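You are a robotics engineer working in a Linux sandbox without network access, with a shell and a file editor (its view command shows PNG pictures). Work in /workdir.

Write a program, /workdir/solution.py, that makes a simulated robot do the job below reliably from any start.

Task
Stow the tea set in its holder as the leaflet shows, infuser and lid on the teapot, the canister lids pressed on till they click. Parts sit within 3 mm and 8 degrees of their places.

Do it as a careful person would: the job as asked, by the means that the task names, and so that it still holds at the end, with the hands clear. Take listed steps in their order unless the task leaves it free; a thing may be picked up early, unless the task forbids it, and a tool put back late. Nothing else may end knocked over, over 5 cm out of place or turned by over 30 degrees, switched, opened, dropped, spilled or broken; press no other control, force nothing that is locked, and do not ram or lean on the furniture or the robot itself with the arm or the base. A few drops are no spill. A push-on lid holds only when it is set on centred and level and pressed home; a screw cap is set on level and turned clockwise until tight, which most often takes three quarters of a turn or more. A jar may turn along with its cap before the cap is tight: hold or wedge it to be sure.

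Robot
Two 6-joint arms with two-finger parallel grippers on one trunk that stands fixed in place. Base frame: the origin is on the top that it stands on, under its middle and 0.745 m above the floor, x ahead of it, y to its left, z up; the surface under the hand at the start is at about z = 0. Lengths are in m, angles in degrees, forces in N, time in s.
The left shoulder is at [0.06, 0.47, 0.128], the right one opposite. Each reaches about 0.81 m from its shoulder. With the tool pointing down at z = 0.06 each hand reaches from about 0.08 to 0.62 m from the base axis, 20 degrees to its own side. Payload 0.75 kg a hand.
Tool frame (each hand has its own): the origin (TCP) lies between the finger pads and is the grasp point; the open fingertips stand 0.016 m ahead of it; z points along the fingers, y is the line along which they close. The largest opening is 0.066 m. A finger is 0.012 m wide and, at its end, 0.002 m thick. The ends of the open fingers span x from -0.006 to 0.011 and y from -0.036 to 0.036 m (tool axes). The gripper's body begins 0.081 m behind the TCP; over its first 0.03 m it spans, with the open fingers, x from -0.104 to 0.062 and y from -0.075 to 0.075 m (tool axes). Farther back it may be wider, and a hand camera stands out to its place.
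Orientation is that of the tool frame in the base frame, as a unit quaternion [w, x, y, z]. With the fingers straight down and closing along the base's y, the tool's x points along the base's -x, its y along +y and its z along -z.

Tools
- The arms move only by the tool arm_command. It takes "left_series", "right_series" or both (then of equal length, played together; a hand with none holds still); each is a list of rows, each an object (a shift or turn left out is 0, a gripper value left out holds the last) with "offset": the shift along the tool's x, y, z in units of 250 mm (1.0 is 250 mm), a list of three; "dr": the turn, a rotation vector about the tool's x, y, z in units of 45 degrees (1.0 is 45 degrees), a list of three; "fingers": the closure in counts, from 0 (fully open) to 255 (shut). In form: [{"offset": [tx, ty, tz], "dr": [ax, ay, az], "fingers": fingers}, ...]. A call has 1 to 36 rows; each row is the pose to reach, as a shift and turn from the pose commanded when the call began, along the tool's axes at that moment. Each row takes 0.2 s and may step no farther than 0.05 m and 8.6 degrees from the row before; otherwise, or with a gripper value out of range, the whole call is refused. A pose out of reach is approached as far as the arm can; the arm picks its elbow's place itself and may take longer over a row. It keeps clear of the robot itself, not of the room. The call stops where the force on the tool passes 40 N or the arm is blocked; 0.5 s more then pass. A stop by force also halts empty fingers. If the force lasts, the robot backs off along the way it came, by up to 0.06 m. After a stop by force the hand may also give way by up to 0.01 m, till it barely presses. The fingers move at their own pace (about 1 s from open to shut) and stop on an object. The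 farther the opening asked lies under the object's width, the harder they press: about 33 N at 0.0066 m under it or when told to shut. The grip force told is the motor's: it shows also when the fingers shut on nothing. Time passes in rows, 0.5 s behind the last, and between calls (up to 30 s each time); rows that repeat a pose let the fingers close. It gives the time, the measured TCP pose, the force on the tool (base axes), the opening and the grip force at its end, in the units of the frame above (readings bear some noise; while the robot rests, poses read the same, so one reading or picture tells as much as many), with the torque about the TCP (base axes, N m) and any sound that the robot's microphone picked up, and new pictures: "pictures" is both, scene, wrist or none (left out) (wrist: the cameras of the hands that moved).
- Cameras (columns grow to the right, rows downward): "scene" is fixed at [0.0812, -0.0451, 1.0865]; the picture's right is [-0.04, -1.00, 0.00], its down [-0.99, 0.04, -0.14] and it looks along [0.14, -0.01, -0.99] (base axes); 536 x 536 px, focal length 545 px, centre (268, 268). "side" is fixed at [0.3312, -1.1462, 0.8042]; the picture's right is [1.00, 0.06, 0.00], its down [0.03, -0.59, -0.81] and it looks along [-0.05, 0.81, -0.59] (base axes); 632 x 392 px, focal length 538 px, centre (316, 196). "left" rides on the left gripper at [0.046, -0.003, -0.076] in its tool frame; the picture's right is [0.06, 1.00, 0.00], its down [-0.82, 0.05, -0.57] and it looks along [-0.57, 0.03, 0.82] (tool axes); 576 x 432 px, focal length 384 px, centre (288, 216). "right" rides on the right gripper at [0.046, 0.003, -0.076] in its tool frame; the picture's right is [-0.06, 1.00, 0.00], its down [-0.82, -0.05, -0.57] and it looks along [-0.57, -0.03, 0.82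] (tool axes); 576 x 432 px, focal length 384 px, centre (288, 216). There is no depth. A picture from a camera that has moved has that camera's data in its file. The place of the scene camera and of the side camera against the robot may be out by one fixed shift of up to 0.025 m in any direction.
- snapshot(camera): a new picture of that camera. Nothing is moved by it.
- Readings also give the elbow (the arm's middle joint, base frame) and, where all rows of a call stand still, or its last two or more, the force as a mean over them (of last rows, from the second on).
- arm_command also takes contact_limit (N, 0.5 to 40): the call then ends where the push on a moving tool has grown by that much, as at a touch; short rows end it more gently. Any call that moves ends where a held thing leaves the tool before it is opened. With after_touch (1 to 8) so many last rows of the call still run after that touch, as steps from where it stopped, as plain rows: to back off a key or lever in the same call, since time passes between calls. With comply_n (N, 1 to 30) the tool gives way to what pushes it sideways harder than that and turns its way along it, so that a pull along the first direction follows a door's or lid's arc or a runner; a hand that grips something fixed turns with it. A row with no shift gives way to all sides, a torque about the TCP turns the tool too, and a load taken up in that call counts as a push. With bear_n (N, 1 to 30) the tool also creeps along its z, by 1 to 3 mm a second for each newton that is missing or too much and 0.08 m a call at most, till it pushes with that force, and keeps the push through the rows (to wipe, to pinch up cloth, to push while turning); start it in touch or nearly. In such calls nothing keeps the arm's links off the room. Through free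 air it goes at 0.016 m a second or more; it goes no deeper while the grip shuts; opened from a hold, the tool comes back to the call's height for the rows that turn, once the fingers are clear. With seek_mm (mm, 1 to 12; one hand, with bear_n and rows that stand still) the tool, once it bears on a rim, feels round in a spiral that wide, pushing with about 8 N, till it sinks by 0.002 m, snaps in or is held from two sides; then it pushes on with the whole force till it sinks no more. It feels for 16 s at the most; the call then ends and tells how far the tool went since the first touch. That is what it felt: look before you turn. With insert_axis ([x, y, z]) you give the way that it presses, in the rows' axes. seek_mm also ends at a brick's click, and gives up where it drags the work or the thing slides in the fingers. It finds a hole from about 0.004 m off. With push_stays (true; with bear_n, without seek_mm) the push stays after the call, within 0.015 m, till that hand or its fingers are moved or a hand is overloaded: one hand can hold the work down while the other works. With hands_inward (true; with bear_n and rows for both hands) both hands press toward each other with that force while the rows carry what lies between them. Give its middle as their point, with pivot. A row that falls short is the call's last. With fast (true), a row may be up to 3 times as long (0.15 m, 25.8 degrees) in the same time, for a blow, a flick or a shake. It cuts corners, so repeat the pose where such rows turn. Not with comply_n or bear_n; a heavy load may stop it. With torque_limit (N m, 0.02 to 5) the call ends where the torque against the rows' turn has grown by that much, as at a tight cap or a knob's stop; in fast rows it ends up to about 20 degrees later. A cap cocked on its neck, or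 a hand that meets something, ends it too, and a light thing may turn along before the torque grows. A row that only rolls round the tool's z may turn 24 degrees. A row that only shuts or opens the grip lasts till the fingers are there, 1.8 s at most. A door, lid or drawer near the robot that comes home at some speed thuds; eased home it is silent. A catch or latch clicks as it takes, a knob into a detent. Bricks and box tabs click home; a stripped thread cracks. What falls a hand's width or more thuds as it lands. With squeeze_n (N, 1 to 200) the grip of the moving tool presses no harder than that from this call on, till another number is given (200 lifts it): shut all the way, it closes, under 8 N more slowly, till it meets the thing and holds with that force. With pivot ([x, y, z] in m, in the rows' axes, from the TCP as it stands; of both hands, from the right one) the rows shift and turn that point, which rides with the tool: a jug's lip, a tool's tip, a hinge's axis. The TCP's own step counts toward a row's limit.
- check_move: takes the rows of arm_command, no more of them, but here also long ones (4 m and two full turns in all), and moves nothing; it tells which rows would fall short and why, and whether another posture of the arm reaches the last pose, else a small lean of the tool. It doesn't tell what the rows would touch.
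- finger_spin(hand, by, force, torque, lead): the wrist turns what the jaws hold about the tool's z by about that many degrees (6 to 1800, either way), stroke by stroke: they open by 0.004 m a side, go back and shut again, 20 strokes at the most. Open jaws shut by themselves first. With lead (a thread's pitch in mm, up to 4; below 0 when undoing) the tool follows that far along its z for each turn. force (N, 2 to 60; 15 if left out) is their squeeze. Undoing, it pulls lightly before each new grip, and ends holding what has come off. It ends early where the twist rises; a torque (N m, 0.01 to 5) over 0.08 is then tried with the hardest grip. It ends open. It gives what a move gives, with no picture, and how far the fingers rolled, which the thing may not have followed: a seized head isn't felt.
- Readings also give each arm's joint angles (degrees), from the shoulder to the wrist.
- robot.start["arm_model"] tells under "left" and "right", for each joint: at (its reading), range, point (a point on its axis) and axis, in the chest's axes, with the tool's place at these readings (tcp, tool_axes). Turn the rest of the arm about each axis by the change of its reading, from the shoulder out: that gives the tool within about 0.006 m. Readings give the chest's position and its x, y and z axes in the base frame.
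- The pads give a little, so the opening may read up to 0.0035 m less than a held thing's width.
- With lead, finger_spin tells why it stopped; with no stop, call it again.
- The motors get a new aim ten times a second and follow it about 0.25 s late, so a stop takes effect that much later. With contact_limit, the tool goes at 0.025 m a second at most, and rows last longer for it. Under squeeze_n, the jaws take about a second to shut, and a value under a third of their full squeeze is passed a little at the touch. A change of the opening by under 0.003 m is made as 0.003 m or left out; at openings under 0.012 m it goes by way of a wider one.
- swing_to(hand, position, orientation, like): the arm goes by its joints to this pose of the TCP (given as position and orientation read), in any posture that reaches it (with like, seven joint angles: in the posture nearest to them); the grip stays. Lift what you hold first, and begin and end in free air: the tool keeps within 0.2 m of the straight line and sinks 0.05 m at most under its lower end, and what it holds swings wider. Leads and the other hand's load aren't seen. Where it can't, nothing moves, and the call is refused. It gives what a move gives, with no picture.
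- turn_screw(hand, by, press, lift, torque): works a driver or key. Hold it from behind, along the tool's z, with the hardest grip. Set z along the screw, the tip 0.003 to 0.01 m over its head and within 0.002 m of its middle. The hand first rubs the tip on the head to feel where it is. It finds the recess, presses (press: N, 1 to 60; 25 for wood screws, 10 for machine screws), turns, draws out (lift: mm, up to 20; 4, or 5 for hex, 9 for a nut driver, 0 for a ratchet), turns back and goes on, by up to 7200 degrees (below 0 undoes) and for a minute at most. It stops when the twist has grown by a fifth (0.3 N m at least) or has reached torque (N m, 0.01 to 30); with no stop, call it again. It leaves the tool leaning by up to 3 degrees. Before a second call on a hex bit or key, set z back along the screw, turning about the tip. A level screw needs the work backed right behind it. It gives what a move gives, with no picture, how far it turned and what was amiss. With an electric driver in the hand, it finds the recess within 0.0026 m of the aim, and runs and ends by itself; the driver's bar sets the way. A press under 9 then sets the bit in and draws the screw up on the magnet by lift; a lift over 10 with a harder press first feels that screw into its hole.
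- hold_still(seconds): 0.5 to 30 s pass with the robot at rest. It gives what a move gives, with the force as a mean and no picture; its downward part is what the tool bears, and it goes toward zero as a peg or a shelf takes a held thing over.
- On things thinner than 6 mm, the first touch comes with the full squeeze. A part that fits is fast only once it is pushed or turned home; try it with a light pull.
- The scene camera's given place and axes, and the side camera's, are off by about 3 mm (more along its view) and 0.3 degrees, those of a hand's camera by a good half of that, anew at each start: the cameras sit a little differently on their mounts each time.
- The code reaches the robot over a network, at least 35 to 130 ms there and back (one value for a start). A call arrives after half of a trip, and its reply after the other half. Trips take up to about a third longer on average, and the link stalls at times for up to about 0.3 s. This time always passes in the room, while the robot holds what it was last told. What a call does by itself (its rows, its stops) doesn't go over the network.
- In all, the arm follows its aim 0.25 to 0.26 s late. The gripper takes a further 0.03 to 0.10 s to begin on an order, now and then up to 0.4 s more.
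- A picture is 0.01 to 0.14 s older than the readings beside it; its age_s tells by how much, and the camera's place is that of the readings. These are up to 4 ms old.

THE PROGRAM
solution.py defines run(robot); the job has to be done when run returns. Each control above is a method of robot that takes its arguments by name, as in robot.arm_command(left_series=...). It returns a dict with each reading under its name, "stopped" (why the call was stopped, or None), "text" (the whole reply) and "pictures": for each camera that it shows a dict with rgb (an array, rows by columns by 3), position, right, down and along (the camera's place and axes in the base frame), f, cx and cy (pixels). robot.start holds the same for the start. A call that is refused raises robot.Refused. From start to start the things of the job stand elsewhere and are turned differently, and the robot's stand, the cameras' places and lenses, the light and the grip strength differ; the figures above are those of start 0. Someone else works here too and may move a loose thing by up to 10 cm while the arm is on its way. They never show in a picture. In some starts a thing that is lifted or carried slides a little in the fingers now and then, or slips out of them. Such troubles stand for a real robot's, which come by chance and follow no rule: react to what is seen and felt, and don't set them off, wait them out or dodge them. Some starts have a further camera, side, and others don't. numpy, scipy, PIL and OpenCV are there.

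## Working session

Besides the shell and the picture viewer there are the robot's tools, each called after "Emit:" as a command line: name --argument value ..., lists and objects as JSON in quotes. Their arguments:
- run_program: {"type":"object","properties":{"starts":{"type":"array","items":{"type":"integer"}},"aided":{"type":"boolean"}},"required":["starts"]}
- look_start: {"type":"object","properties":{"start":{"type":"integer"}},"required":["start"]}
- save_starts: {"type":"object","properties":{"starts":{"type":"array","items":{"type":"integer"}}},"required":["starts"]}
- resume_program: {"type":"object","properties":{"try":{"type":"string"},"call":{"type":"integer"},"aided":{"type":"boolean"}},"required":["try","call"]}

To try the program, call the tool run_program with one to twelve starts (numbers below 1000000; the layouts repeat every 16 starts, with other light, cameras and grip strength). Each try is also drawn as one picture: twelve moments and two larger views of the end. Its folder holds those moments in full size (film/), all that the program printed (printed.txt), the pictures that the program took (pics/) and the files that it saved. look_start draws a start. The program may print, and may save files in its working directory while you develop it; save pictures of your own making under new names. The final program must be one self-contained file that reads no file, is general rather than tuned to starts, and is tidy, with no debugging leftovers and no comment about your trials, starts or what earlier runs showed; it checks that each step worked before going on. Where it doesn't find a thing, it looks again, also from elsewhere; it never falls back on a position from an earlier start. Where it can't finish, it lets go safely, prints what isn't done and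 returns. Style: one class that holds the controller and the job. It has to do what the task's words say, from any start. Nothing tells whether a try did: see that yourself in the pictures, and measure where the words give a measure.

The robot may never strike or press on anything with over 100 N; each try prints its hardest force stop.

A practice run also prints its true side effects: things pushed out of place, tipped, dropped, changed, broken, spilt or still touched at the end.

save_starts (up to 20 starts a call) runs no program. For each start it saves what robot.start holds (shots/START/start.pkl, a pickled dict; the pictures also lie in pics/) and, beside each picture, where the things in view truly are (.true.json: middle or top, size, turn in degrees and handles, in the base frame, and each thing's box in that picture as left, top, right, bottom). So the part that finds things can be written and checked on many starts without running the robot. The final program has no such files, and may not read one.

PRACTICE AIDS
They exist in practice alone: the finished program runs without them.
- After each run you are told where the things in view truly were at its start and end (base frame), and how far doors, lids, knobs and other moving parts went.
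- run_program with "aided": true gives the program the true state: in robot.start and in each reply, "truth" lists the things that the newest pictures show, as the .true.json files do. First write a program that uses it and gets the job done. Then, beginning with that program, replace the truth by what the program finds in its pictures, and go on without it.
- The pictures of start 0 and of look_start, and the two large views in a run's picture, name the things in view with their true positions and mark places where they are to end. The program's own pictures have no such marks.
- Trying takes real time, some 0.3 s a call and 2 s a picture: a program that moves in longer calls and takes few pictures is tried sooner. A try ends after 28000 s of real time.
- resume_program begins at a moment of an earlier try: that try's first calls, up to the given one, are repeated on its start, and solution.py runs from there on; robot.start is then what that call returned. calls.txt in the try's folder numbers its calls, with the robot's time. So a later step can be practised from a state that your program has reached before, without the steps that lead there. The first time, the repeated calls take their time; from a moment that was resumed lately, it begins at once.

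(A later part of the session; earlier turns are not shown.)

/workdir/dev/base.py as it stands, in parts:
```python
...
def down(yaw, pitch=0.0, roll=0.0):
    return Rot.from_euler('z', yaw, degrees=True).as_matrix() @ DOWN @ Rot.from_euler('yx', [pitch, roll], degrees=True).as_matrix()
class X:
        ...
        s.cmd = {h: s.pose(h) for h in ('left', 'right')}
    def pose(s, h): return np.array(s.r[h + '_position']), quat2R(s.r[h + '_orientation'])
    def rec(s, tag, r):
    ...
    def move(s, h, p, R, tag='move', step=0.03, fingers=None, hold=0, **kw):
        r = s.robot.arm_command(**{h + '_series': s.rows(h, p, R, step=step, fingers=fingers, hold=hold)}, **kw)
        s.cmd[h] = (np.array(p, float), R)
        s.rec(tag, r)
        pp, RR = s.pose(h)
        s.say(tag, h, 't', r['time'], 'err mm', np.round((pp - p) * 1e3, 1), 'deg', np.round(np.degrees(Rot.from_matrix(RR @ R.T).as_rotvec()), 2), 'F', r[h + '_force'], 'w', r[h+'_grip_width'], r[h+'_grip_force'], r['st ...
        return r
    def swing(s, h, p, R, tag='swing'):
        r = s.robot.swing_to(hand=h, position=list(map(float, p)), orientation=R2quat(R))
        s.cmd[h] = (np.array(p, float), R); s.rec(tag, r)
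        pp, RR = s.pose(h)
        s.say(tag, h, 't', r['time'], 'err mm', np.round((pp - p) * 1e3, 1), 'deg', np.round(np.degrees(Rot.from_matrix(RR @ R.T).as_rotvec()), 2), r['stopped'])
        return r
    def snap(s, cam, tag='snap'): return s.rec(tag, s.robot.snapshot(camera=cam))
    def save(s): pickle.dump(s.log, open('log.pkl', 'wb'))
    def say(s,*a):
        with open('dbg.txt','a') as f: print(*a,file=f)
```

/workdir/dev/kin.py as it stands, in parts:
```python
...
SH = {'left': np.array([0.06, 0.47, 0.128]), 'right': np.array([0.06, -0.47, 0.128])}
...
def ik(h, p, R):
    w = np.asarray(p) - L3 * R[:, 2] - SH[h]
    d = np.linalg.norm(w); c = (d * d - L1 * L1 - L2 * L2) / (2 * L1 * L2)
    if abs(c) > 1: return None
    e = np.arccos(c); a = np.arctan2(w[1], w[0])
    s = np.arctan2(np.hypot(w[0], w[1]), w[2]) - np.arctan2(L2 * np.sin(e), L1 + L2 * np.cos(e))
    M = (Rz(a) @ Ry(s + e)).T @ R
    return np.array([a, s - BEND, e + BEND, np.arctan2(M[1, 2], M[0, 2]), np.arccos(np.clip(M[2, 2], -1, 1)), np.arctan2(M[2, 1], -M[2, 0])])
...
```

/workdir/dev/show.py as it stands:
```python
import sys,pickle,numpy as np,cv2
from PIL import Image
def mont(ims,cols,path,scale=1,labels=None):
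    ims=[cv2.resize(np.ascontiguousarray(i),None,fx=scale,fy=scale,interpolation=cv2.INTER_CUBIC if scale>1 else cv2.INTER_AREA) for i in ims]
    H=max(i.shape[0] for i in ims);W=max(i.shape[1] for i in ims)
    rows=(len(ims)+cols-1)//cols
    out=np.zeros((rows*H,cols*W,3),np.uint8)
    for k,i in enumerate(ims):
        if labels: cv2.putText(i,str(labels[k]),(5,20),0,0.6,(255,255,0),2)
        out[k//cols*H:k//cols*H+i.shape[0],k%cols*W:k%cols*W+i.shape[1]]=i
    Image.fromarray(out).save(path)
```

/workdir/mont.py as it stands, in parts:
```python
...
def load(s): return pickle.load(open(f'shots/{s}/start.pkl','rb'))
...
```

View /workdir/v/a.png

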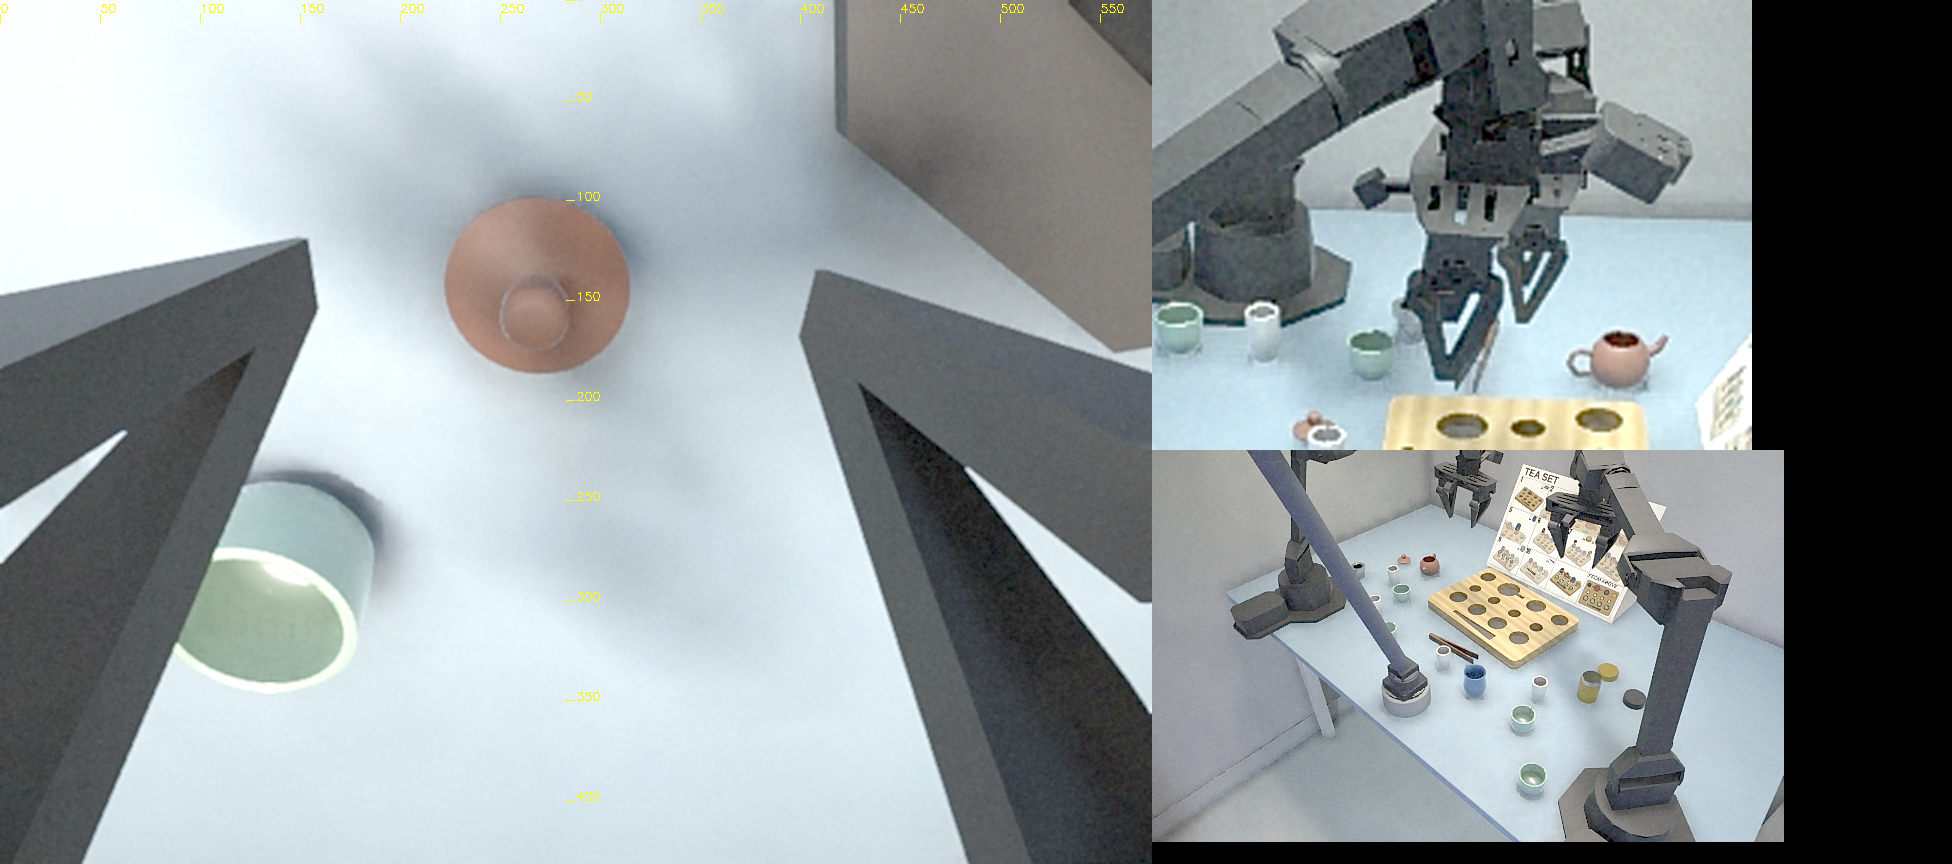

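```bash
cd /workdir; mkdir -p src; cat > src/a_geometry.py <<'EOF'
"""Stows a tea set in its holder with two soft arms, guided by the hand cameras.

The scene camera finds the things. The holder's pockets then serve as a calibration target that
tells where each hand truly is. Every thing is located again from close by before it is gripped,
measured in the hand, and lined up over its place before it is lowered.
Lengths are in metres; angles are in radians unless a name or a comment says degrees.
"""
import itertools
from types import SimpleNamespace as Record

import cv2
import numpy as np
from numpy.linalg import inv, norm
from scipy.optimize import least_squares
from scipy.spatial.transform import Rotation

MM = 0.001
DEG = np.pi / 180
HANDS = ("left", "right")
UP = np.array([0.0, 0.0, 1.0])


# ------------------------------------------------------------------------------------ geometry

def frame(position=(0, 0, 0), rotation=np.eye(3)):
    pose = np.eye(4)
    pose[:3, :3], pose[:3, 3] = rotation, position
    return pose


def about_y(angle):
    c, s = np.cos(angle), np.sin(angle)
    return np.array([[c, 0, s], [0, 1, 0], [-s, 0, c]])


def about_z(angle):
    c, s = np.cos(angle), np.sin(angle)
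    return np.array([[c, -s, 0], [s, c, 0], [0, 0, 1]])


def standing(x, y, z=0.0, yaw=0.0):
    return frame((x, y, z), about_z(yaw))


def raised(pose, height):
    return frame(height * UP) @ pose


def carried(pose, points):
    return np.asarray(points) @ pose[:3, :3].T + pose[:3, 3]


def rotation_of(vector):
    return cv2.Rodrigues(np.asarray(vector, float))[0]


def vector_of(rotation):
    return Rotation.from_matrix(rotation).as_rotvec()


def twisted(pose, twist, pivot):
    """The pose shifted by twist[:3] and turned by twist[3:] about the pivot."""
    rotation = rotation_of(twist[3:])
    return frame(pivot + twist[:3] - rotation @ pivot, rotation) @ pose


def between(start, end, share):
    turn = rotation_of(share * vector_of(start[:3, :3].T @ end[:3, :3]))
    return frame(start[:3, 3] + share * (end[:3, 3] - start[:3, 3]), start[:3, :3] @ turn)


def yaw_of(pose):
    return np.arctan2(pose[1, 0] - pose[0, 1], pose[0, 0] + pose[1, 1])


def tilt_of(pose):
    return np.arccos(np.clip(pose[2, 2], -1, 1))


def apart(a, b):
    """Level distance between two poses."""
    return norm(a[:2, 3] - b[:2, 3])


def wrapped(angle):
    return (angle + np.pi) % (2 * np.pi) - np.pi


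def unit(vectors):
    return vectors / np.maximum(norm(vectors, axis=-1, keepdims=True), 1e-12)


def pointing_down(heading, lean=0.0):
    """Tool axes with the camera looking along `heading` and the fingers leaning that way."""
    return about_z(heading) @ about_y(np.pi - lean)


# ---------------------------------------------------------------------------------- kinematics

UPPER_ARM, FOREARM, HAND_LENGTH = np.hypot(0.3, 0.06), 0.3, 0.1997
ELBOW_BEND = np.arctan2(0.06, 0.3)
SHOULDER = {"left": np.array([0.06, 0.47, 0.128]), "right": np.array([0.06, -0.47, 0.128])}
JOINT_RANGE = DEG * np.array([[-130, 130], [-98, 66], [28, 172], [-100, 100], [12, 121], [-168, 168]])


def forward(hand, joints):
    """Tool pose for the joints: waist, shoulder, elbow, forearm roll, wrist pitch, wrist roll."""
    waist = about_z(joints[0])
    forearm = waist @ about_y(joints[1] + joints[2])
    tool = forearm @ about_z(joints[3]) @ about_y(joints[4]) @ about_z(joints[5])
    elbow = SHOULDER[hand] + UPPER_ARM * waist @ about_y(joints[1] + ELBOW_BEND)[:, 2]
    return frame(elbow + FOREARM * forearm[:, 2] + HAND_LENGTH * tool[:, 2], tool)


def inverse(hand, pose):
    """Joints for a tool pose, elbow up; a pose beyond reach gives the stretched arm."""
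    wrist = pose[:3, 3] - HAND_LENGTH * pose[:3, 2] - SHOULDER[hand]
    cosine = (wrist @ wrist - UPPER_ARM ** 2 - FOREARM ** 2) / (2 * UPPER_ARM * FOREARM)
    bend = np.arccos(np.clip(cosine, -1, 1))
    waist = np.arctan2(wrist[1], wrist[0])
    upper = (np.arctan2(np.hypot(wrist[0], wrist[1]), wrist[2])
             - np.arctan2(FOREARM * np.sin(bend), UPPER_ARM + FOREARM * np.cos(bend)))
    rest = (about_z(waist) @ about_y(upper + bend)).T @ pose[:3, :3]
    return np.array([waist, upper - ELBOW_BEND, bend + ELBOW_BEND, np.arctan2(rest[1, 2], rest[0, 2]),
                     np.arccos(np.clip(rest[2, 2], -1, 1)), np.arctan2(rest[2, 1], -rest[2, 0])])


def in_range(joints):
    return bool(np.all(joints > JOINT_RANGE[:, 0]) and np.all(joints < JOINT_RANGE[:, 1]))

EOF
cat > src/c_edges.py <<'EOF'

# ------------------------------------------------------------------------------- edge matching

def camera_pose(picture):
    u, _, v = np.linalg.svd(np.array([picture["right"], picture["down"], picture["along"]], float).T)
    return frame(picture["position"], u @ v)


def make_view(picture, pose):
    """A picture made ready for matching, taken from `pose`."""
    shade = cv2.GaussianBlur(np.log(picture["rgb"].astype(np.float32) + 20), (0, 0), 0.7)
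    return Record(rgb=picture["rgb"], shade=shade, pose=pose, f=picture["f"], strength=None,
                  centre=np.array([picture["cx"], picture["cy"]], float),
                  hidden=np.zeros(shade.shape[:2], np.uint8))


def project(view, points):
    local = (np.asarray(points) - view.pose[:3, 3]) @ view.pose[:3, :3]
    return view.centre + view.f * local[..., :2] / np.maximum(local[..., 2:], 0.005)


def on_level(view, pixels, height):
    """Where the rays through the pixels meet a level plane."""
    flat = (np.asarray(pixels, float) - view.centre) / view.f
    rays = np.concatenate([flat, np.ones(flat.shape[:-1] + (1,))], -1) @ view.pose[:3, :3].T
    return view.pose[:3, 3] + rays * (height - view.pose[2, 3]) / np.minimum(rays[..., 2:], -1e-3)


def sample(image, pixels):
    """Bilinear samples of an image at a two-dimensional array of pixels."""
    return cv2.remap(image, (pixels - 0.5).astype(np.float32), None, cv2.INTER_LINEAR,
                     borderMode=cv2.BORDER_REPLICATE)


def in_sight(view, pixels, border=3):
    rows, columns = view.hidden.shape
    u, v = pixels[..., 0], pixels[..., 1]
    inside = (u > border) & (u < columns - border) & (v > border) & (v < rows - border)
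    return inside & (view.hidden[np.clip(v, 0, rows - 1).astype(int), np.clip(u, 0, columns - 1).astype(int)] == 0)


def hide(view, points, margin):
    """Marks what lies behind the convex hull of the points as not to be seen."""
    hull = cv2.convexHull(np.clip(project(view, points), -5000, 5000).astype(np.int32))
    cv2.fillConvexPoly(view.hidden, hull, 1)
    cv2.polylines(view.hidden, [hull], True, 1, 2 * margin)


def edge_strength(view):
    """How clearly an edge runs across each of eight directions, 0 to 1, for every pixel."""
    if view.strength is None:
        dx, dy = (cv2.Sobel(view.shade, cv2.CV_32F, *order) * 0.375 for order in ((1, 0), (0, 1)))
        xx, xy, yy = ((a * b).sum(2) for a, b in ((dx, dx), (dx, dy), (dy, dy)))
        maps = []
        for angle in np.arange(8) * np.pi / 8:
            c, s = np.cos(angle), np.sin(angle)
            across, along = c * c * xx + 2 * c * s * xy + s * s * yy, s * s * xx - 2 * c * s * xy + c * c * yy
            maps.append(cv2.GaussianBlur(np.maximum(across - along, 0) / (xx + yy + 0.04), (0, 0), 0.8))
        view.strength = np.array(maps)
    return view.strength


def outline_in(view, shape, pose, pivot):
    """The shape's edge points as pixels, with their normals and their change for a small twist."""
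    points, tangents = shape.outline(carried(inv(pose), view.pose[:3, 3]))
    world = carried(pose, points)
    pixels = project(view, world)
    along = unit(project(view, world + 1e-4 * tangents @ pose[:3, :3].T) - pixels)
    motions = [np.broadcast_to(axis, world.shape) for axis in np.eye(3)]
    motions += [np.cross(axis, world - pivot) for axis in np.eye(3)]
    change = np.stack([(project(view, world + 1e-5 * motion) - pixels) / 1e-5 for motion in motions], -1)
    ahead = (world - view.pose[:3, 3]) @ view.pose[:3, 2] > 0.02
    return pixels[ahead], np.c_[-along[:, 1], along[:, 0]][ahead], change[ahead]


def search_edges(view, shape, pose, spread, pivot):
    """Coarse search within twice the spread (shift and turn) for the best matching pose."""
    pixels, normals, change = outline_in(view, shape, pose, pivot)
    rows, columns = view.hidden.shape
    near = np.flatnonzero(np.all(abs(pixels - view.centre) < view.centre + 30, 1))
    if len(near) < 12:
        return pose, 0.0
    near = near[np.linspace(0, len(near) - 1, min(len(near), 110)).astype(int)]
    pixels, normals, change = pixels[near], normals[near], change[near] * spread
    _, sizes, ways = np.linalg.svd(np.einsum("nk,nkj->nj", normals, change), full_matrices=False)
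    counts = np.clip(np.round(2 * sizes[:3] / np.sqrt(len(near)) / 1.2), 0, 40).astype(int)
    while np.prod(2 * counts + 1) > 20000:
        counts = counts * 7 // 8
    steps = np.stack(np.meshgrid(*[np.arange(-n, n + 1) * 2 / max(n, 1) for n in counts]), -1).reshape(-1, 3)
    moved = (steps @ (change @ ways[:3].T).reshape(-1, 3).T).astype(np.float32).reshape(len(steps), -1, 2) + pixels
    u, v = np.clip(moved[..., 0], 0, columns - 1).astype(int), np.clip(moved[..., 1], 0, rows - 1).astype(int)
    direction = np.round(np.arctan2(normals[:, 1], normals[:, 0]) * 8 / np.pi).astype(int) % 8
    score = np.where(in_sight(view, moved), edge_strength(view)[direction, v, u], 0.15).mean(1)
    score -= 0.004 * (steps ** 2).sum(1)
    best = score.argmax()
    return twisted(pose, steps[best] @ ways[:3] * spread, pivot), score[best]


def nearest_edges(view, pixels, normals, reach, rising):
    """Offset and clearness of the edge near each pixel; with `rising`, only where red rises."""
    offsets = np.arange(-reach - 2, reach + 2.01, 0.5)
    profile = sample(view.shade, pixels[:, None] + offsets[:, None] * normals[:, None])
    step = profile[:, 4:] - profile[:, :-4]
    step = np.maximum(1.7 * step[..., 0], 0) if rising else norm(step, axis=2)
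    left, middle, right = step[:, :-2], step[:, 1:-1], step[:, 2:]
    offsets = offsets[3:-3]
    merit = (middle >= left) * (middle > right) * middle / (middle + 0.3) * np.exp(-0.5 * (offsets / reach) ** 2)
    best = np.arange(len(pixels)), merit.argmax(1)
    bend = np.minimum(left[best] - 2 * middle[best] + right[best], -1e-6)
    found = offsets[best[1]] + np.clip(0.25 * (left[best] - right[best]) / bend, -0.5, 0.5)
    return found, (merit[best] > 0) * middle[best] ** 2 / (middle[best] ** 2 + 0.1 ** 2)


def fit_edges(view, shape, guess, spread, pivot=None, search=True):
    """Fits the shape's pose to the picture's edges, held to the guess by the spread.

    Gives the pose, the share of the visible outline that lies on edges, the number of visible
    points, and the information that the edges carry about the twist about the pivot.
    """
    spread = np.maximum(np.asarray(spread, float), 1e-7)
    pivot = guess[:3, 3] if pivot is None else pivot
    pose = search_edges(view, shape, guess, spread, pivot)[0] if search else guess
    twist = np.r_[carried(pose @ inv(guess), pivot) - pivot, vector_of(pose[:3, :3] @ guess[:3, :3].T)]
    fit = Record(pose=guess, support=0.0, seen=0, information=np.zeros((6, 6)))
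    for reach in (4, 4, 3, 3, 2, 2):
        pixels, normals, change = outline_in(view, shape, twisted(guess, twist, pivot), pivot + twist[:3])
        seen = in_sight(view, pixels)
        if seen.sum() < 12:
            return fit
        slope = np.einsum("nk,nkj->nj", normals[seen], change[seen])
        offsets, clear = nearest_edges(view, pixels[seen], normals[seen], reach, shape.rising)
        step = np.zeros(6)
        for _ in range(3):
            weight = clear / (1 + ((offsets - slope @ step) / (0.3 * reach)) ** 2) ** 2
            information = 0.5 * (slope.T * weight) @ slope
            step = np.linalg.solve(information + np.diag(spread ** -2),
                                   0.5 * (slope.T * weight) @ offsets - twist / spread ** 2)
        twist = twist + step
    support = np.mean(clear * (abs(offsets - slope @ step) < 1.0))
    return Record(pose=twisted(guess, twist, pivot), support=support, seen=int(seen.sum()), information=information)

EOF
cat > src/b_shapes.py <<'EOF'

# -------------------------------------------------------------------------------------- shapes
# An outline is a pair of arrays, edge points and their tangents, for a given place of the eye.

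def ring_edges(radius, height, count, centre=(0, 0)):
    angles = (np.arange(count) + 0.5) * 2 * np.pi / count
    c, s = np.cos(angles), np.sin(angles)
    return np.c_[centre[0] + radius * c, centre[1] + radius * s, np.full(count, height)], np.c_[-s, c, 0 * c]


def line_edges(corners, spacing):
    """Points along a polyline, clear of its corners."""
    points, tangents = [], []
    for start, end in zip(corners, corners[1:]):
        count = max(1, round(norm(end - start) / spacing))
        points.append(start + np.outer((np.arange(count) + 0.5) / count, end - start))
        tangents.append(np.tile(unit(end - start), (count, 1)))
    return np.vstack(points), np.vstack(tangents)


def joined(outlines):
    return np.vstack([points for points, _ in outlines]), np.vstack([tangents for _, tangents in outlines])


def turned_shape(profile, rings, tubes=(), lip=None):
    """A body of revolution from its outer profile and crease rings, each as (radius, height) in mm.

    Tubes (handle, spout) are rows of x, z and radius; a lip (its reach and half angle) draws the top
    rings out along x.
    """
    profile, rings = MM * np.array(profile, float), MM * np.array(rings, float)
    tubes = [MM * np.array(tube, float) for tube in tubes]
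    top = profile[-1, 1]
    wall, way = line_edges(np.c_[profile, 0 * profile[:, 0]], 2 * MM)
    creases = [ring_edges(radius, height, round(radius / MM * 2.2)) for radius, height in rings]
    if lip:
        for points, tangents in creases:
            if points[0, 2] > top - 2 * MM:
                angles = np.arctan2(points[:, 1], points[:, 0])
                points[:, :2] += unit(points[:, :2]) * MM * lip[0] * np.exp(-(angles[:, None] / (DEG * lip[1])) ** 2)
                tangents[:] = unit(np.roll(points, -1, 0) - np.roll(points, 1, 0))
    axes = [line_edges(np.c_[tube[:, 0], 0 * tube[:, 0], tube[:, 1], tube[:, 2]], 2.5 * MM) for tube in tubes]

    def outline(eye):
        cosine = (wall[:, 0] - (wall[:, 1] - eye[2]) * way[:, 0] / np.maximum(way[:, 1], 1e-6)) / np.hypot(*eye[:2])
        grazed = abs(cosine) < 0.98
        pieces = list(creases)
        for side in (1, -1):
            angles = np.arctan2(eye[1], eye[0]) + side * np.arccos(cosine[grazed])
            out = np.c_[np.cos(angles), np.sin(angles), 0 * angles]
            points = out * wall[grazed, :1] + UP * wall[grazed, 1:2]
            pieces.append((points, np.cross(unit(eye - points), out * way[grazed, 1:2] - UP * way[grazed, :1])))
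            for middle, along in axes:
                flank = unit(np.cross(along[:, :3], eye - middle[:, :3]))
                pieces.append((middle[:, :3] + side * middle[:, 3:] * flank, unit(along[:, :3])))
        points, tangents = joined(pieces)
        ray = points[:, None] + unit(eye - points)[:, None] * MM * np.array([1.5, 3, 5, 8, 12, 17, 23, 30, 40])[:, None]
        solid = np.interp(ray[..., 2], profile[:, 1], profile[:, 0], left=0, right=0) - 0.2 * MM
        shown = ~np.any(np.hypot(ray[..., 0], ray[..., 1]) < solid, 1)
        return points[shown], tangents[shown]

    hull = [ring_edges(radius, height, 16)[0] for radius, height in profile]
    return Record(outline=outline, rising=False, hull=np.vstack(hull + [middle[:, :3] for middle, _ in axes]),
                  radius=profile[:, 0].max(), height=top, profile=profile)


HOLDER_TOP = 0.030
HOLDER_HALF = np.array([0.118, 0.165])
ROW_Y = (0.111, 0.037, -0.037, -0.111)
POCKETS = {"black canister": (0.076, 0.130, 0.02177), "teapot": (0.076, 0.048, 0.0314),
           "pitcher": (0.076, -0.051, 0.02527), "gold canister": (0.076, -0.130, 0.02177),
           **{f"aroma cup {n}": (0.011, y, 0.01633) for n, y in enumerate(ROW_Y)},
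           **{f"tasting cup {n}": (-0.049, y, 0.02396) for n, y in enumerate(ROW_Y)}}


def holder_shape(filled=()):
    """The edges of the holder's top, without the filled pockets; the wood lies to their right."""
    def cut(*corners, spacing=3.5 * MM):
        return line_edges(np.array([(x * MM, y * MM, HOLDER_TOP) for x, y in corners]), spacing)

    pieces = [ring_edges(radius, HOLDER_TOP, round(radius / MM * 1.8), (x, y))
              for name, (x, y, radius) in POCKETS.items() if name != "teapot" and name not in filled]
    if "teapot" not in filled:
        corners = [(76 + 31.4 * np.cos(a), 48 + 31.4 * np.sin(a)) for a in DEG * np.arange(-60, 241, 30)]
        pieces += [cut(*corners), cut((71.4, 16), (71.4, -7.6), (80.6, -7.6), (80.6, 16))]
    if "tongs" not in filled:
        pieces.append(cut((-91.2, 71.25), (-100.8, 71.25), (-107.8, -71.25), (-84.2, -71.25), (-91.2, 71.25)))
    sides = (((118, 148), (118, -148)), ((101, -165), (-101, -165)), ((-118, -148), (-118, 148)), ((-101, 165), (101, 165)))
    edges = joined(pieces + [cut(*side, spacing=6 * MM) for side in sides])
    return Record(outline=lambda eye: edges, rising=True)

EOF
cat > dev/core.py <<'EOF'
import glob
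for f in sorted(glob.glob('/workdir/src/[a-f]_*.py')): exec(compile(open(f).read(),f,'exec'))
def draw(view,shape,pose,scale=2,im=None,col=(255,0,0),gamma=0.6):
    if im is None: im=cv2.resize(np.clip((view.rgb/255.)**gamma*280,0,255).astype(np.uint8),None,fx=scale,fy=scale,interpolation=cv2.INTER_CUBIC)
    px,n,_=outline_in(view,shape,pose,pose[:3,3]); s=in_sight(view,px)
    for p,ok in zip(px,s):
        if np.all(abs(p)<3000): cv2.circle(im,tuple(np.round((p*scale-0.5)*16).astype(int)),16,col if ok else (90,90,255),-1,cv2.LINE_AA,4)
    return im
def crop(view,pose,im,scale,half,h=0.02):
    c=project(view,carried(pose,[0,0,h]))*scale; x,y=int(c[0]),int(c[1]); P=cv2.copyMakeBorder(im,half,half,half,half,cv2.BORDER_CONSTANT)
    x=np.clip(x,0,im.shape[1]);y=np.clip(y,0,im.shape[0]); return P[y:y+2*half,x:x+2*half]
EOF
cd dev; cat > t1.py <<'EOF'
from core import *
import pickle,time
from show import mont
np.set_printoptions(linewidth=220,suppress=True,precision=2)
g,D=pickle.load(open('/workdir/v/hold.pkl','rb'))
H=holder_shape(); t0=time.time(); out=[]
for d in D:
    v=make_view(d['p'],camera_pose(d['p'])); hp=frame(d['th'],d['Rh'])
    cv2.fillPoly(v.hidden,[np.array([[0,140],[165,100],[185,170],[90,432],[0,432]]),np.array([[576,140],[410,100],[390,170],[485,432],[576,432]])],1)
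    f=fit_edges(v,H,hp,[6*MM]*3+[2.5*DEG]*3,np.array(d['r'][d['hand']+'_position']))
    T=inv(f.pose)@v.pose; out.append((round(f.support,2),f.seen,round(norm(T[:3,3]-d['RT'][1])*1e3,1)))
print(time.time()-t0,' '.join(f'{a:.2f}/{b}/{c}' for a,b,c in out))
EOF
python3 t1.py
```

```text
8.174681425094604 0.99/254/0.1 0.99/209/0.5 0.99/368/0.3 0.99/250/0.5 0.99/499/0.2 0.99/341/0.5 0.99/157/0.2 0.99/312/0.2 0.99/356/0.4 0.99/525/0.4 0.99/365/0.2 0.99/226/0.3 0.99/399/0.1 0.99/460/0.2 0.94/149/0.6 0.99/324/0.6 0.99/306/0.4 0.98/457/0.2 0.99/325/0.4 0.33/402/8.5 0.99/401/0.3 0.98/592/0.2 0.98/506/0.3 0.99/461/0.2 0.99/487/0.2 0.98/430/0.4 0.99/434/0.2 0.99/415/0.1 0.97/313/0.7 0.98/354/0.4 0.98/392/0.5 0.98/384/0.4 0.62/235/5.5 0.75/377/0.3 0.68/532/1.0 0.70/335/2.1 0.98/171/0.3 0.78/327/3.9 0.67/367/1.0 0.75/502/1.1 0.97/337/0.8 0.76/437/1.0 0.76/514/1.6 0.86/255/2.6 0.77/334/1.8 0.68/512/1.2 0.39/445/4.5 0.90/192/0.3 0.97/507/0.3 0.98/449/0.3 0.98/481/0.5 0.98/476/0.3 0.97/215/0.7 0.99/385/0.3 0.95/262/0.3 0.98/221/0.2 0.97/303/0.2 0.99/400/0.5 0.99/256/0.4 0.95/429/0.3 0.27/174/6.1 0.98/414/0.4 0.97/481/0.3 0.99/410/0.4 0.98/194/0.7 0.99/163/0.2 0.97/210/0.3 0.99/374/0.5 0.98/286/0.3 0.98/410/0.3 0.99/438/0.6 0.96/428/0.3 0.98/301/1.0 0.98/143/1.5 0.95/440/0.2 0.99/319/1.1 0.98/460/0.5 0.98/406/0.2 0.99/200/0.1 0.98/263/0.3 0.92/459/0.8 0.77/545/2.9 0.91/389/0.5 0.40/420/7.3 0.82/500/1.2 0.95/255/0.9 0.26/326/7.1 0.82/416/0.7 0.44/212/7.7 0.75/450/0.8 0.83/391/0.6 0.24/173/4.4 0.77/429/1.3 0.77/338/1.1 0.93/299/0.6 0.76/620/2.0
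```

```bash
cd /workdir/dev; cat > t1.py <<'EOF'
from core import *
import pickle,time
from show import mont
g,D=pickle.load(open('/workdir/v/hold.pkl','rb'))
H=holder_shape(); ims=[]
for k in (19,34,41,46,60,83):
    d=D[k]
    v=make_view(d['p'],camera_pose(d['p'])); hp=frame(d['th'],d['Rh'])
    cv2.fillPoly(v.hidden,[np.array([[0,140],[165,100],[185,170],[90,432],[0,432]]),np.array([[576,140],[410,100],[390,170],[485,432],[576,432]])],1)
    f=fit_edges(v,H,hp,[6*MM]*3+[2.5*DEG]*3,np.array(d['r'][d['hand']+'_position']))
    ims.append(draw(v,H,f.pose,1,gamma=0.9))
mont(ims,3,'/workdir/v/a.png')
EOF
python3 t1.py
```

```text
(no output)
```

View /workdir/v/a.png

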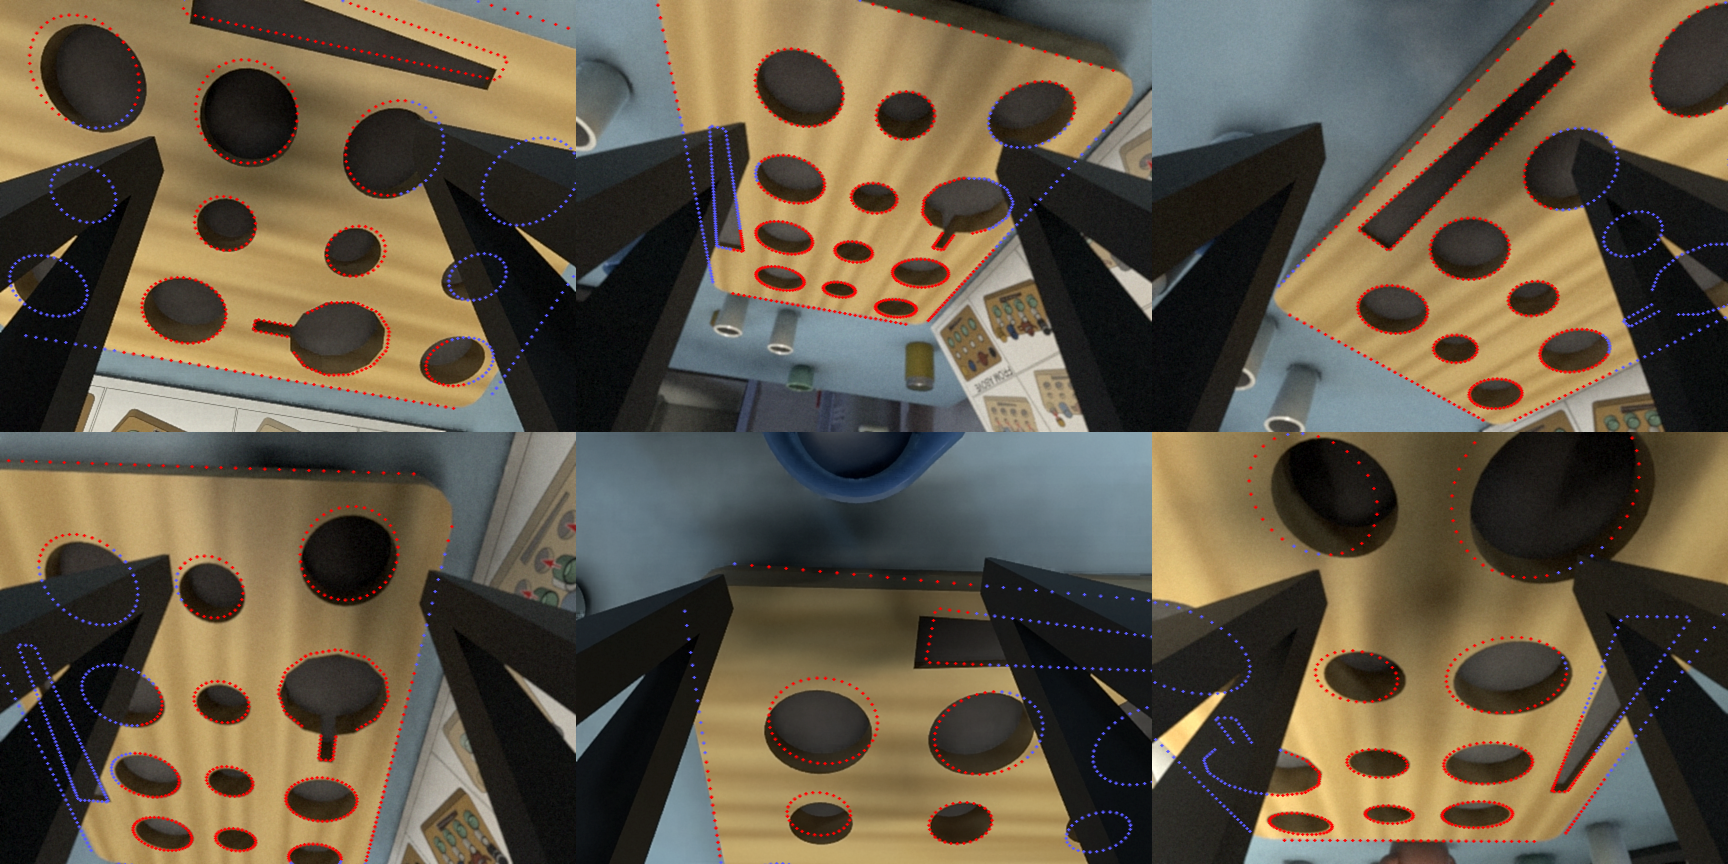

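```bash
cd /workdir; python3 - <<'EOF'
s=open('src/c_edges.py').read()
s=s.replace("def fit_edges(view, shape, guess, spread, pivot=None, search=True):","def fit_edges(view, shape, guess, spread, pivot=None, search=True, reach=4):")
s=s.replace("""    for reach in (4, 4, 3, 3, 2, 2):
""","""    for reach in [r for r in (20, 16, 12, 9, 7, 5, 4, 3, 3, 2, 2) if r <= reach]:
""")
s=s.replace("for _ in range(3):\n            weight = clear / (1 + ((offsets - slope @ step) / (0.3 * reach)) ** 2) ** 2","for scale in (0.6, 0.4, 0.3):\n            weight = clear / (1 + ((offsets - slope @ step) / (scale * reach)) ** 2) ** 2")
open('src/c_edges.py','w').write(s)
EOF
cd dev; cat > t1.py <<'EOF'
from core import *
import pickle,time
g,D=pickle.load(open('/workdir/v/hold.pkl','rb'))
H=holder_shape(); t0=time.time(); out=[]
for d in D:
    v=make_view(d['p'],camera_pose(d['p'])); hp=frame(d['th'],d['Rh'])
    cv2.fillPoly(v.hidden,[np.array([[0,140],[165,100],[185,170],[90,432],[0,432]]),np.array([[576,140],[410,100],[390,170],[485,432],[576,432]])],1)
    f=fit_edges(v,H,hp,[6*MM]*3+[2.5*DEG]*3,np.array(d['r'][d['hand']+'_position']),reach=20)
    T=inv(f.pose)@v.pose; out.append((round(f.support,2),f.seen,round(norm(T[:3,3]-d['RT'][1])*1e3,1)))
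print(time.time()-t0,' '.join(f'{a:.2f}/{c}' for a,b,c in out if a<0.93 or c>0.7))
EOF
python3 t1.py
cd ..; cat dev/base.py dev/kin.py - > solution.py <<'EOF'
def bearing(h,p): return np.degrees(np.arctan2(p[1]-SH[h][1],p[0]-SH[h][0]))
def run(robot):
    x = X(robot)
    T = robot.start['truth']
    hold = [t for t in T if 'holder' in t['name']][0]; hc=np.array(hold['centre'])
    rng=np.random.default_rng(1)
    def go(h,p,R,**kw):
        p0,R0=x.cmd[h]; w=Rot.from_matrix(R0.T@R).as_rotvec()
        if not all(ok(ik(h,p0+(np.array(p)-p0)*u,R0@Rot.from_rotvec(w*u).as_matrix())) for u in np.linspace(0.1,1,10)):
            x.say('skip',p); return None
        r=x.move(h,p,R,**kw)
        if 'out of reach' in r['text'] or r['stopped']: raise Exception(r['text'])
        return r
    try:
        park={'right':[0.3, -0.55, 0.25],'left':[0.3, 0.55, 0.25]}
        for h in park: x.swing(h,park[h],down(bearing(h,park[h])))
        x.snap('scene'); x.snap('side')
        for h in ('left','right'):
            sg=1 if h=='left' else -1
            n=0
            p=np.array([0.25,hc[1]+sg*0.15,0.16]); go(h,p,down(bearing(h,p)))
            for k in range(300):
                if n>=10: break
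                p=hc+[rng.uniform(-0.16,0.07),sg*rng.uniform(-0.1,0.22),rng.uniform(0.11,0.2)]
                yaw=bearing(h,p)+rng.uniform(-60,60); pit=rng.uniform(-15,25)
                R=down(yaw,-pit)
                c=p+R@[0.046,0,-0.076]; a=R@[-0.57,0,0.82]; hit=c+a*(0.03-c[2])/a[2]
                if abs(hit[0]-hc[0])>0.08 or abs(hit[1]-hc[1])>0.12: continue
                if go(h,p,R,tag='hold',pictures='wrist') is not None: n+=1
            p=np.array([0.3,sg*0.35,0.25]); go(h,p,down(bearing(h,p)))
            for f in (60,120,180,255,0): go(h,p,x.cmd[h][1],tag='fing',fingers=f,hold=5,pictures='wrist')
            things=[t for t in T if t['centre'][1]*sg>0 and 'holder' not in t['name']]
            if h=='right': things+=[dict(name='gold lid',centre=[0.385,-0.245,0]),dict(name='black lid',centre=[0.33,-0.245,0])]
            seen=set()
            for t in things:
                nm=t['name']; c=np.array(t['centre']); b=bearing(h,c)
                if nm in seen or ('cup' in nm and h=='right') or np.hypot(*(c-SH[h])[:2])<0.25: continue
                seen.add(nm)
                for dy,pit,back,z in ((0,0,0.0,0.085),(45,-10,0.05,0.085),(-45,-10,0.05,0.085),(0,-25,0.07,0.095)):
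                    u=np.array([np.cos(np.radians(b+dy)),np.sin(np.radians(b+dy)),0]); p=c*[1,1,0]-back*u+[0,0,z+0.01]
                    if np.hypot(*p[:2])<0.15: continue
                    go(h,x.cmd[h][0]*[1,1,0]+[0,0,0.13],x.cmd[h][1])
                    if go(h,p*[1,1,0]+[0,0,0.13],down(b+dy,pit)) is not None:
                        go(h,p,down(b+dy,pit),tag=nm,pictures='wrist')
            go(h,x.cmd[h][0]*[1,1,0]+[0,0,0.15],x.cmd[h][1])
            x.swing(h,park[h],down(bearing(h,park[h])))
    finally:
        x.save()
EOF
python3 - <<'EOF'
import sys; sys.path.insert(0,'dev')
from core import *; from geo import start
p=start(8)['pictures']['scene']; v=make_view(p,camera_pose(p)); print(on_level(v,np.array([[609,348],[603,391]])/1.6,0.014))
EOF
```

```text
9.611675262451172 0.92/1.8 0.79/0.3 0.75/0.5 0.77/1.3 0.81/3.2 0.70/0.9 0.78/1.0 0.84/0.8 0.79/1.3 0.87/2.3 0.81/1.6 0.77/2.0 0.89/0.8 0.90/0.2 0.98/1.0 0.98/1.5 0.99/1.1 0.85/2.0 0.86/0.9 0.86/0.7 0.98/0.8 0.79/0.7 0.92/0.1 0.79/1.2 0.86/0.5 0.86/1.3
[[ 0.32263461 -0.33335309  0.014     ]
 [ 0.24609196 -0.31901201  0.014     ]]
```

```bash
cd /workdir/dev; cat > t1.py <<'EOF'
from core import *
import pickle,time
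np.set_printoptions(linewidth=220,suppress=True,precision=2)
g,D=pickle.load(open('/workdir/v/hold.pkl','rb'))
H=holder_shape()
for k in (1,34,37,41,83,89):
    d=D[k]
    v=make_view(d['p'],camera_pose(d['p'])); hp=frame(d['th'],d['Rh'])
    cv2.fillPoly(v.hidden,[np.array([[0,140],[165,100],[185,170],[90,432],[0,432]]),np.array([[576,140],[410,100],[390,170],[485,432],[576,432]])],1)
    f=fit_edges(v,H,hp,[6*MM]*3+[2.5*DEG]*3,np.array(d['r'][d['hand']+'_position']),reach=20)
    for name,pose in (('new',f.pose),('old',v.pose@inv(frame(d['RT'][1],d['RT'][0])))):
        px,n,_=outline_in(v,H,pose,pose[:3,3]); s=in_sight(v,px); o,c=nearest_edges(v,px[s],n[s],3,True)
        print(k,name,d['p']['f'],'clear',np.percentile(c,[10,50]),'off',np.percentile(o,[5,25,50,75,95]))
    i=np.where(s)[0][20]; print(sample(v.rgb[...,0].astype(np.float32),(px[i]+np.arange(-5,6)[:,None]*n[i])[None]).round())
EOF
python3 t1.py
```

```text
1 new 384.0 clear [0.96 0.99] off [-0.08  0.06  0.17  0.36  0.51]
1 old 384.0 clear [0.96 0.99] off [-0.27 -0.02  0.09  0.39  0.69]
[[ 27.  30.  33.  35.  34.  51.  99. 125. 123. 123. 123.]]
34 new 384.0 clear [0.97 0.99] off [-1.36 -0.99 -0.58 -0.22  0.09]
34 old 384.0 clear [0.97 0.99] off [-0.99 -0.82 -0.66 -0.51 -0.19]
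[[ 52.  56.  60.  68.  91. 128. 153. 159. 160. 157. 155.]]
37 new 384.0 clear [0.9  0.99] off [-1.28 -0.83 -0.46 -0.16  0.07]
37 old 384.0 clear [0.9  0.99] off [-0.91 -0.74 -0.57 -0.4  -0.15]
[[ 45.  46.  47.  48.  67. 111. 147. 162. 164. 162. 159.]]
41 new 384.0 clear [0.93 0.99] off [-1.15 -0.88 -0.52 -0.23  0.03]
41 old 384.0 clear [0.93 0.99] off [-0.89 -0.69 -0.56 -0.43 -0.24]
[[ 36.  36.  37.  45.  71. 114. 148. 163. 163. 158. 156.]]
83 new 384.0 clear [0.95 0.99] off [-0.97 -0.75 -0.47 -0.17  0.24]
83 old 384.0 clear [0.95 0.99] off [-0.88 -0.71 -0.55 -0.32  0.21]
[[ 53.  53.  51.  53.  83. 138. 181. 200. 204. 206. 206.]]
89 new 384.0 clear [0.92 0.99] off [-1.42 -0.85 -0.5  -0.25  0.04]
89 old 384.0 clear [0.92 0.99] off [-1.01 -0.7  -0.56 -0.43 -0.19]
[[ 41.  39.  36.  46.  79. 130. 165. 176. 178. 174. 167.]]
```

```bash
cd /workdir; python3 - <<'EOF'
s=open('src/c_edges.py').read()
s=s.replace('''    shade = cv2.GaussianBlur(np.log(picture["rgb"].astype(np.float32) + 20), (0, 0), 0.7)
    return Record(rgb=picture["rgb"], shade=shade, pose=pose, f=picture["f"], strength=None,
                  centre=np.array([picture["cx"], picture["cy"]], float),
                  hidden=np.zeros(shade.shape[:2], np.uint8))''','''    rgb = cv2.GaussianBlur(picture["rgb"].astype(np.float32), (0, 0), 0.7)
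    return Record(rgb=rgb, pose=pose, f=picture["f"], centre=np.array([picture["cx"], picture["cy"]], float),
                  hidden=np.zeros(rgb.shape[:2], np.uint8), strength=None)''')
s=s.replace("cv2.Sobel(view.shade, cv2.CV_32F, *order)","cv2.Sobel(np.log(view.rgb + 20), cv2.CV_32F, *order)")
s=s.replace('''    profile = sample(view.shade, pixels[:, None] + offsets[:, None] * normals[:, None])
''','''    profile = sample(view.rgb, pixels[:, None] + offsets[:, None] * normals[:, None])
''')
s=s.replace('''    merit = (middle >= left) * (middle > right) * middle / (middle + 0.3) * np.exp(-0.5 * (offsets / reach) ** 2)
''','''    contrast = (middle >= left) * (middle > right) * middle / (profile[:, 3:-3].mean(2) + 20)
    merit = contrast / (contrast + 0.3) * np.exp(-0.5 * (offsets / reach) ** 2)
''')
s=s.replace("    return found, (merit[best] > 0) * middle[best] ** 2 / (middle[best] ** 2 + 0.1 ** 2)","    return found, contrast[best] ** 2 / (contrast[best] ** 2 + 0.1 ** 2)")
open('src/c_edges.py','w').write(s)
EOF
cd dev; cat > t1.py <<'EOF'
from core import *
import pickle,time
g,D=pickle.load(open('/workdir/v/hold.pkl','rb'))
H=holder_shape(); t0=time.time(); out=[]
for d in D:
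    v=make_view(d['p'],camera_pose(d['p'])); hp=frame(d['th'],d['Rh'])
    cv2.fillPoly(v.hidden,[np.array([[0,140],[165,100],[185,170],[90,432],[0,432]]),np.array([[576,140],[410,100],[390,170],[485,432],[576,432]])],1)
    f=fit_edges(v,H,hp,[6*MM]*3+[2.5*DEG]*3,np.array(d['r'][d['hand']+'_position']),reach=20)
    T=inv(f.pose)@v.pose; out.append((round(f.support,2),f.seen,round(norm(T[:3,3]-d['RT'][1])*1e3,1)))
print(time.time()-t0,' '.join(f'{a:.2f}/{c}' for a,b,c in out if a<0.93 or c>0.7))
EOF
python3 t1.py; cd ..; sed -i 's/centre=\[0.385,-0.245,0\]/centre=[0.305,-0.33,0]/; s/centre=\[0.33,-0.245,0\]/centre=[0.23,-0.315,0]/' solution.py
```

```text
8.658300638198853 0.91/0.4 0.99/1.4
```

Emit:
run_program --starts '[8]' --aided true

```text
start 8: the program crashed; ended at 71 s after 44 calls; force stops 1, the hardest at 40 N; side effects: none; picture: runs/005_start8/film.png
truly, at the start (base frame, m): tea set holder middle [0.35, -0.047, 0.015], turned -88.0 degrees; tasting cup middle [0.402, 0.321, 0.018], turned 15.0 degrees; aroma cup middle [0.301, 0.3, 0.025], turned 8.0 degrees; tasting cup middle [0.136, 0.072, 0.018], turned 115.0 degrees; aroma cup middle [0.059, 0.148, 0.025], turned 29.0 degrees; tasting cup middle [0.198, -0.565, 0.018], turned -176.0 degrees; aroma cup middle [0.192, -0.453, 0.025], turned 110.0 degrees; tasting cup middle [0.207, -0.388, 0.018], turned -99.0 degrees; aroma cup middle [0.458, -0.468, 0.025], turned -88.0 degrees; clay teapot middle [0.216, 0.203, 0.023], turned -72.0 degrees; tea infuser middle [0.115, 0.248, 0.019], turned -163.0 degrees; teapot lid middle [0.473, 0.226, 0.013], turned 139.0 degrees; tea pitcher middle [0.395, -0.324, 0.03], turned -103.0 degrees; black tea canister middle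 [0.125, -0.209, 0.03], turned -173.0 degrees; gold tea canister middle [0.491, -0.404, 0.03], turned 178.0 degrees; pair of tea tongs middle [0.129, -0.063, 0.008], turned -165.0 degrees
truly, at the end (base frame, m): tea set holder middle [0.35, -0.047, 0.015], turned -88.0 degrees; tasting cup middle [0.402, 0.321, 0.018], turned 15.0 degrees; aroma cup middle [0.262, 0.347, 0.025], turned 4.0 degrees; tasting cup middle [0.136, 0.072, 0.018], turned 115.0 degrees; aroma cup middle [0.059, 0.148, 0.025], turned 29.0 degrees; tasting cup middle [0.198, -0.565, 0.018], turned -176.0 degrees; aroma cup middle [0.192, -0.453, 0.025], turned 110.0 degrees; tasting cup middle [0.207, -0.388, 0.018], turned -99.0 degrees; aroma cup middle [0.458, -0.468, 0.025], turned -88.0 degrees; clay teapot middle [0.216, 0.203, 0.023], turned -72.0 degrees; tea infuser middle [0.115, 0.248, 0.019], turned -163.0 degrees; teapot lid middle [0.473, 0.226, 0.013], turned 139.0 degrees; tea pitcher middle [0.395, -0.324, 0.03], turned -103.0 degrees; black tea canister middle [0.125, -0.209, 0.03], turned -173.0 degrees; gold tea canister middle [0.491, -0.404, 0.03], turned 178.0 degrees; pair of tea tongs middle [0.129, -0.063, 0.008], turned -165.0 degrees
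Traceback (most recent call last):
  File "solution.py", line 109, in run
    if go(h,p*[1,1,0]+[0,0,0.13],down(b+dy,pit)) is not None:
       ~~^^^^^^^^^^^^^^^^^^^^^^^^^^^^^^^^^^^^^^^
  File "solution.py", line 78, in go
    if 'out of reach' in r['text'] or r['stopped']: raise Exception(r['text'])
                                                    ^^^^^^^^^^^^^^^^^^^^^^^^^^
Exception: time: 70.6
left_position: [0.2628, 0.3289, 0.112]
left_orientation: [0.181, 0.378, 0.905, -0.078]
left_force: [-0.1, -1.1, 0.1]
left_wrist_torque: [0.01, -0.02, 0.03]
left_grip_width: 0.066
left_grip_force: 0.0
left_joint angles: [29.8, -30.8, 0.0, 144.4, 8.8, 45.0, -20.6]
left_elbow: [-0.029, 0.5208, 0.416]
right_position: [0.3012, -0.5485, 0.2459]
right_orientation: [-0.009, 0.159, 0.987, 0.0]
right_force: [0.2, 0.1, 0.2]
right_wrist_torque: [0.04, 0.01, -0.04]
right_grip_width: 0.066
right_grip_force: 0.0
right_joint angles: [-17.9, -19.2, 0.0, 106.4, -0.2, 93.8, 0.4]
right_elbow: [0.0199, -0.4571, 0.4311]
left joints allow a turn about the tool's z of: [150.0, -190.0]
the left upper arm leant on something, up to 32 N
chest position: [0.0001, -0.0, 0.1281]
chest axes: [[1.0, 0.0, 0.0], [0.0, 1.0, 0.0], [0.0, 0.0, 1.0]]
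stops so far: 2, the hardest at 40 N
stopped in row 7 (left hand): the arm was blocked (upper arm on something outside); the commanded pose is now the measured one
```

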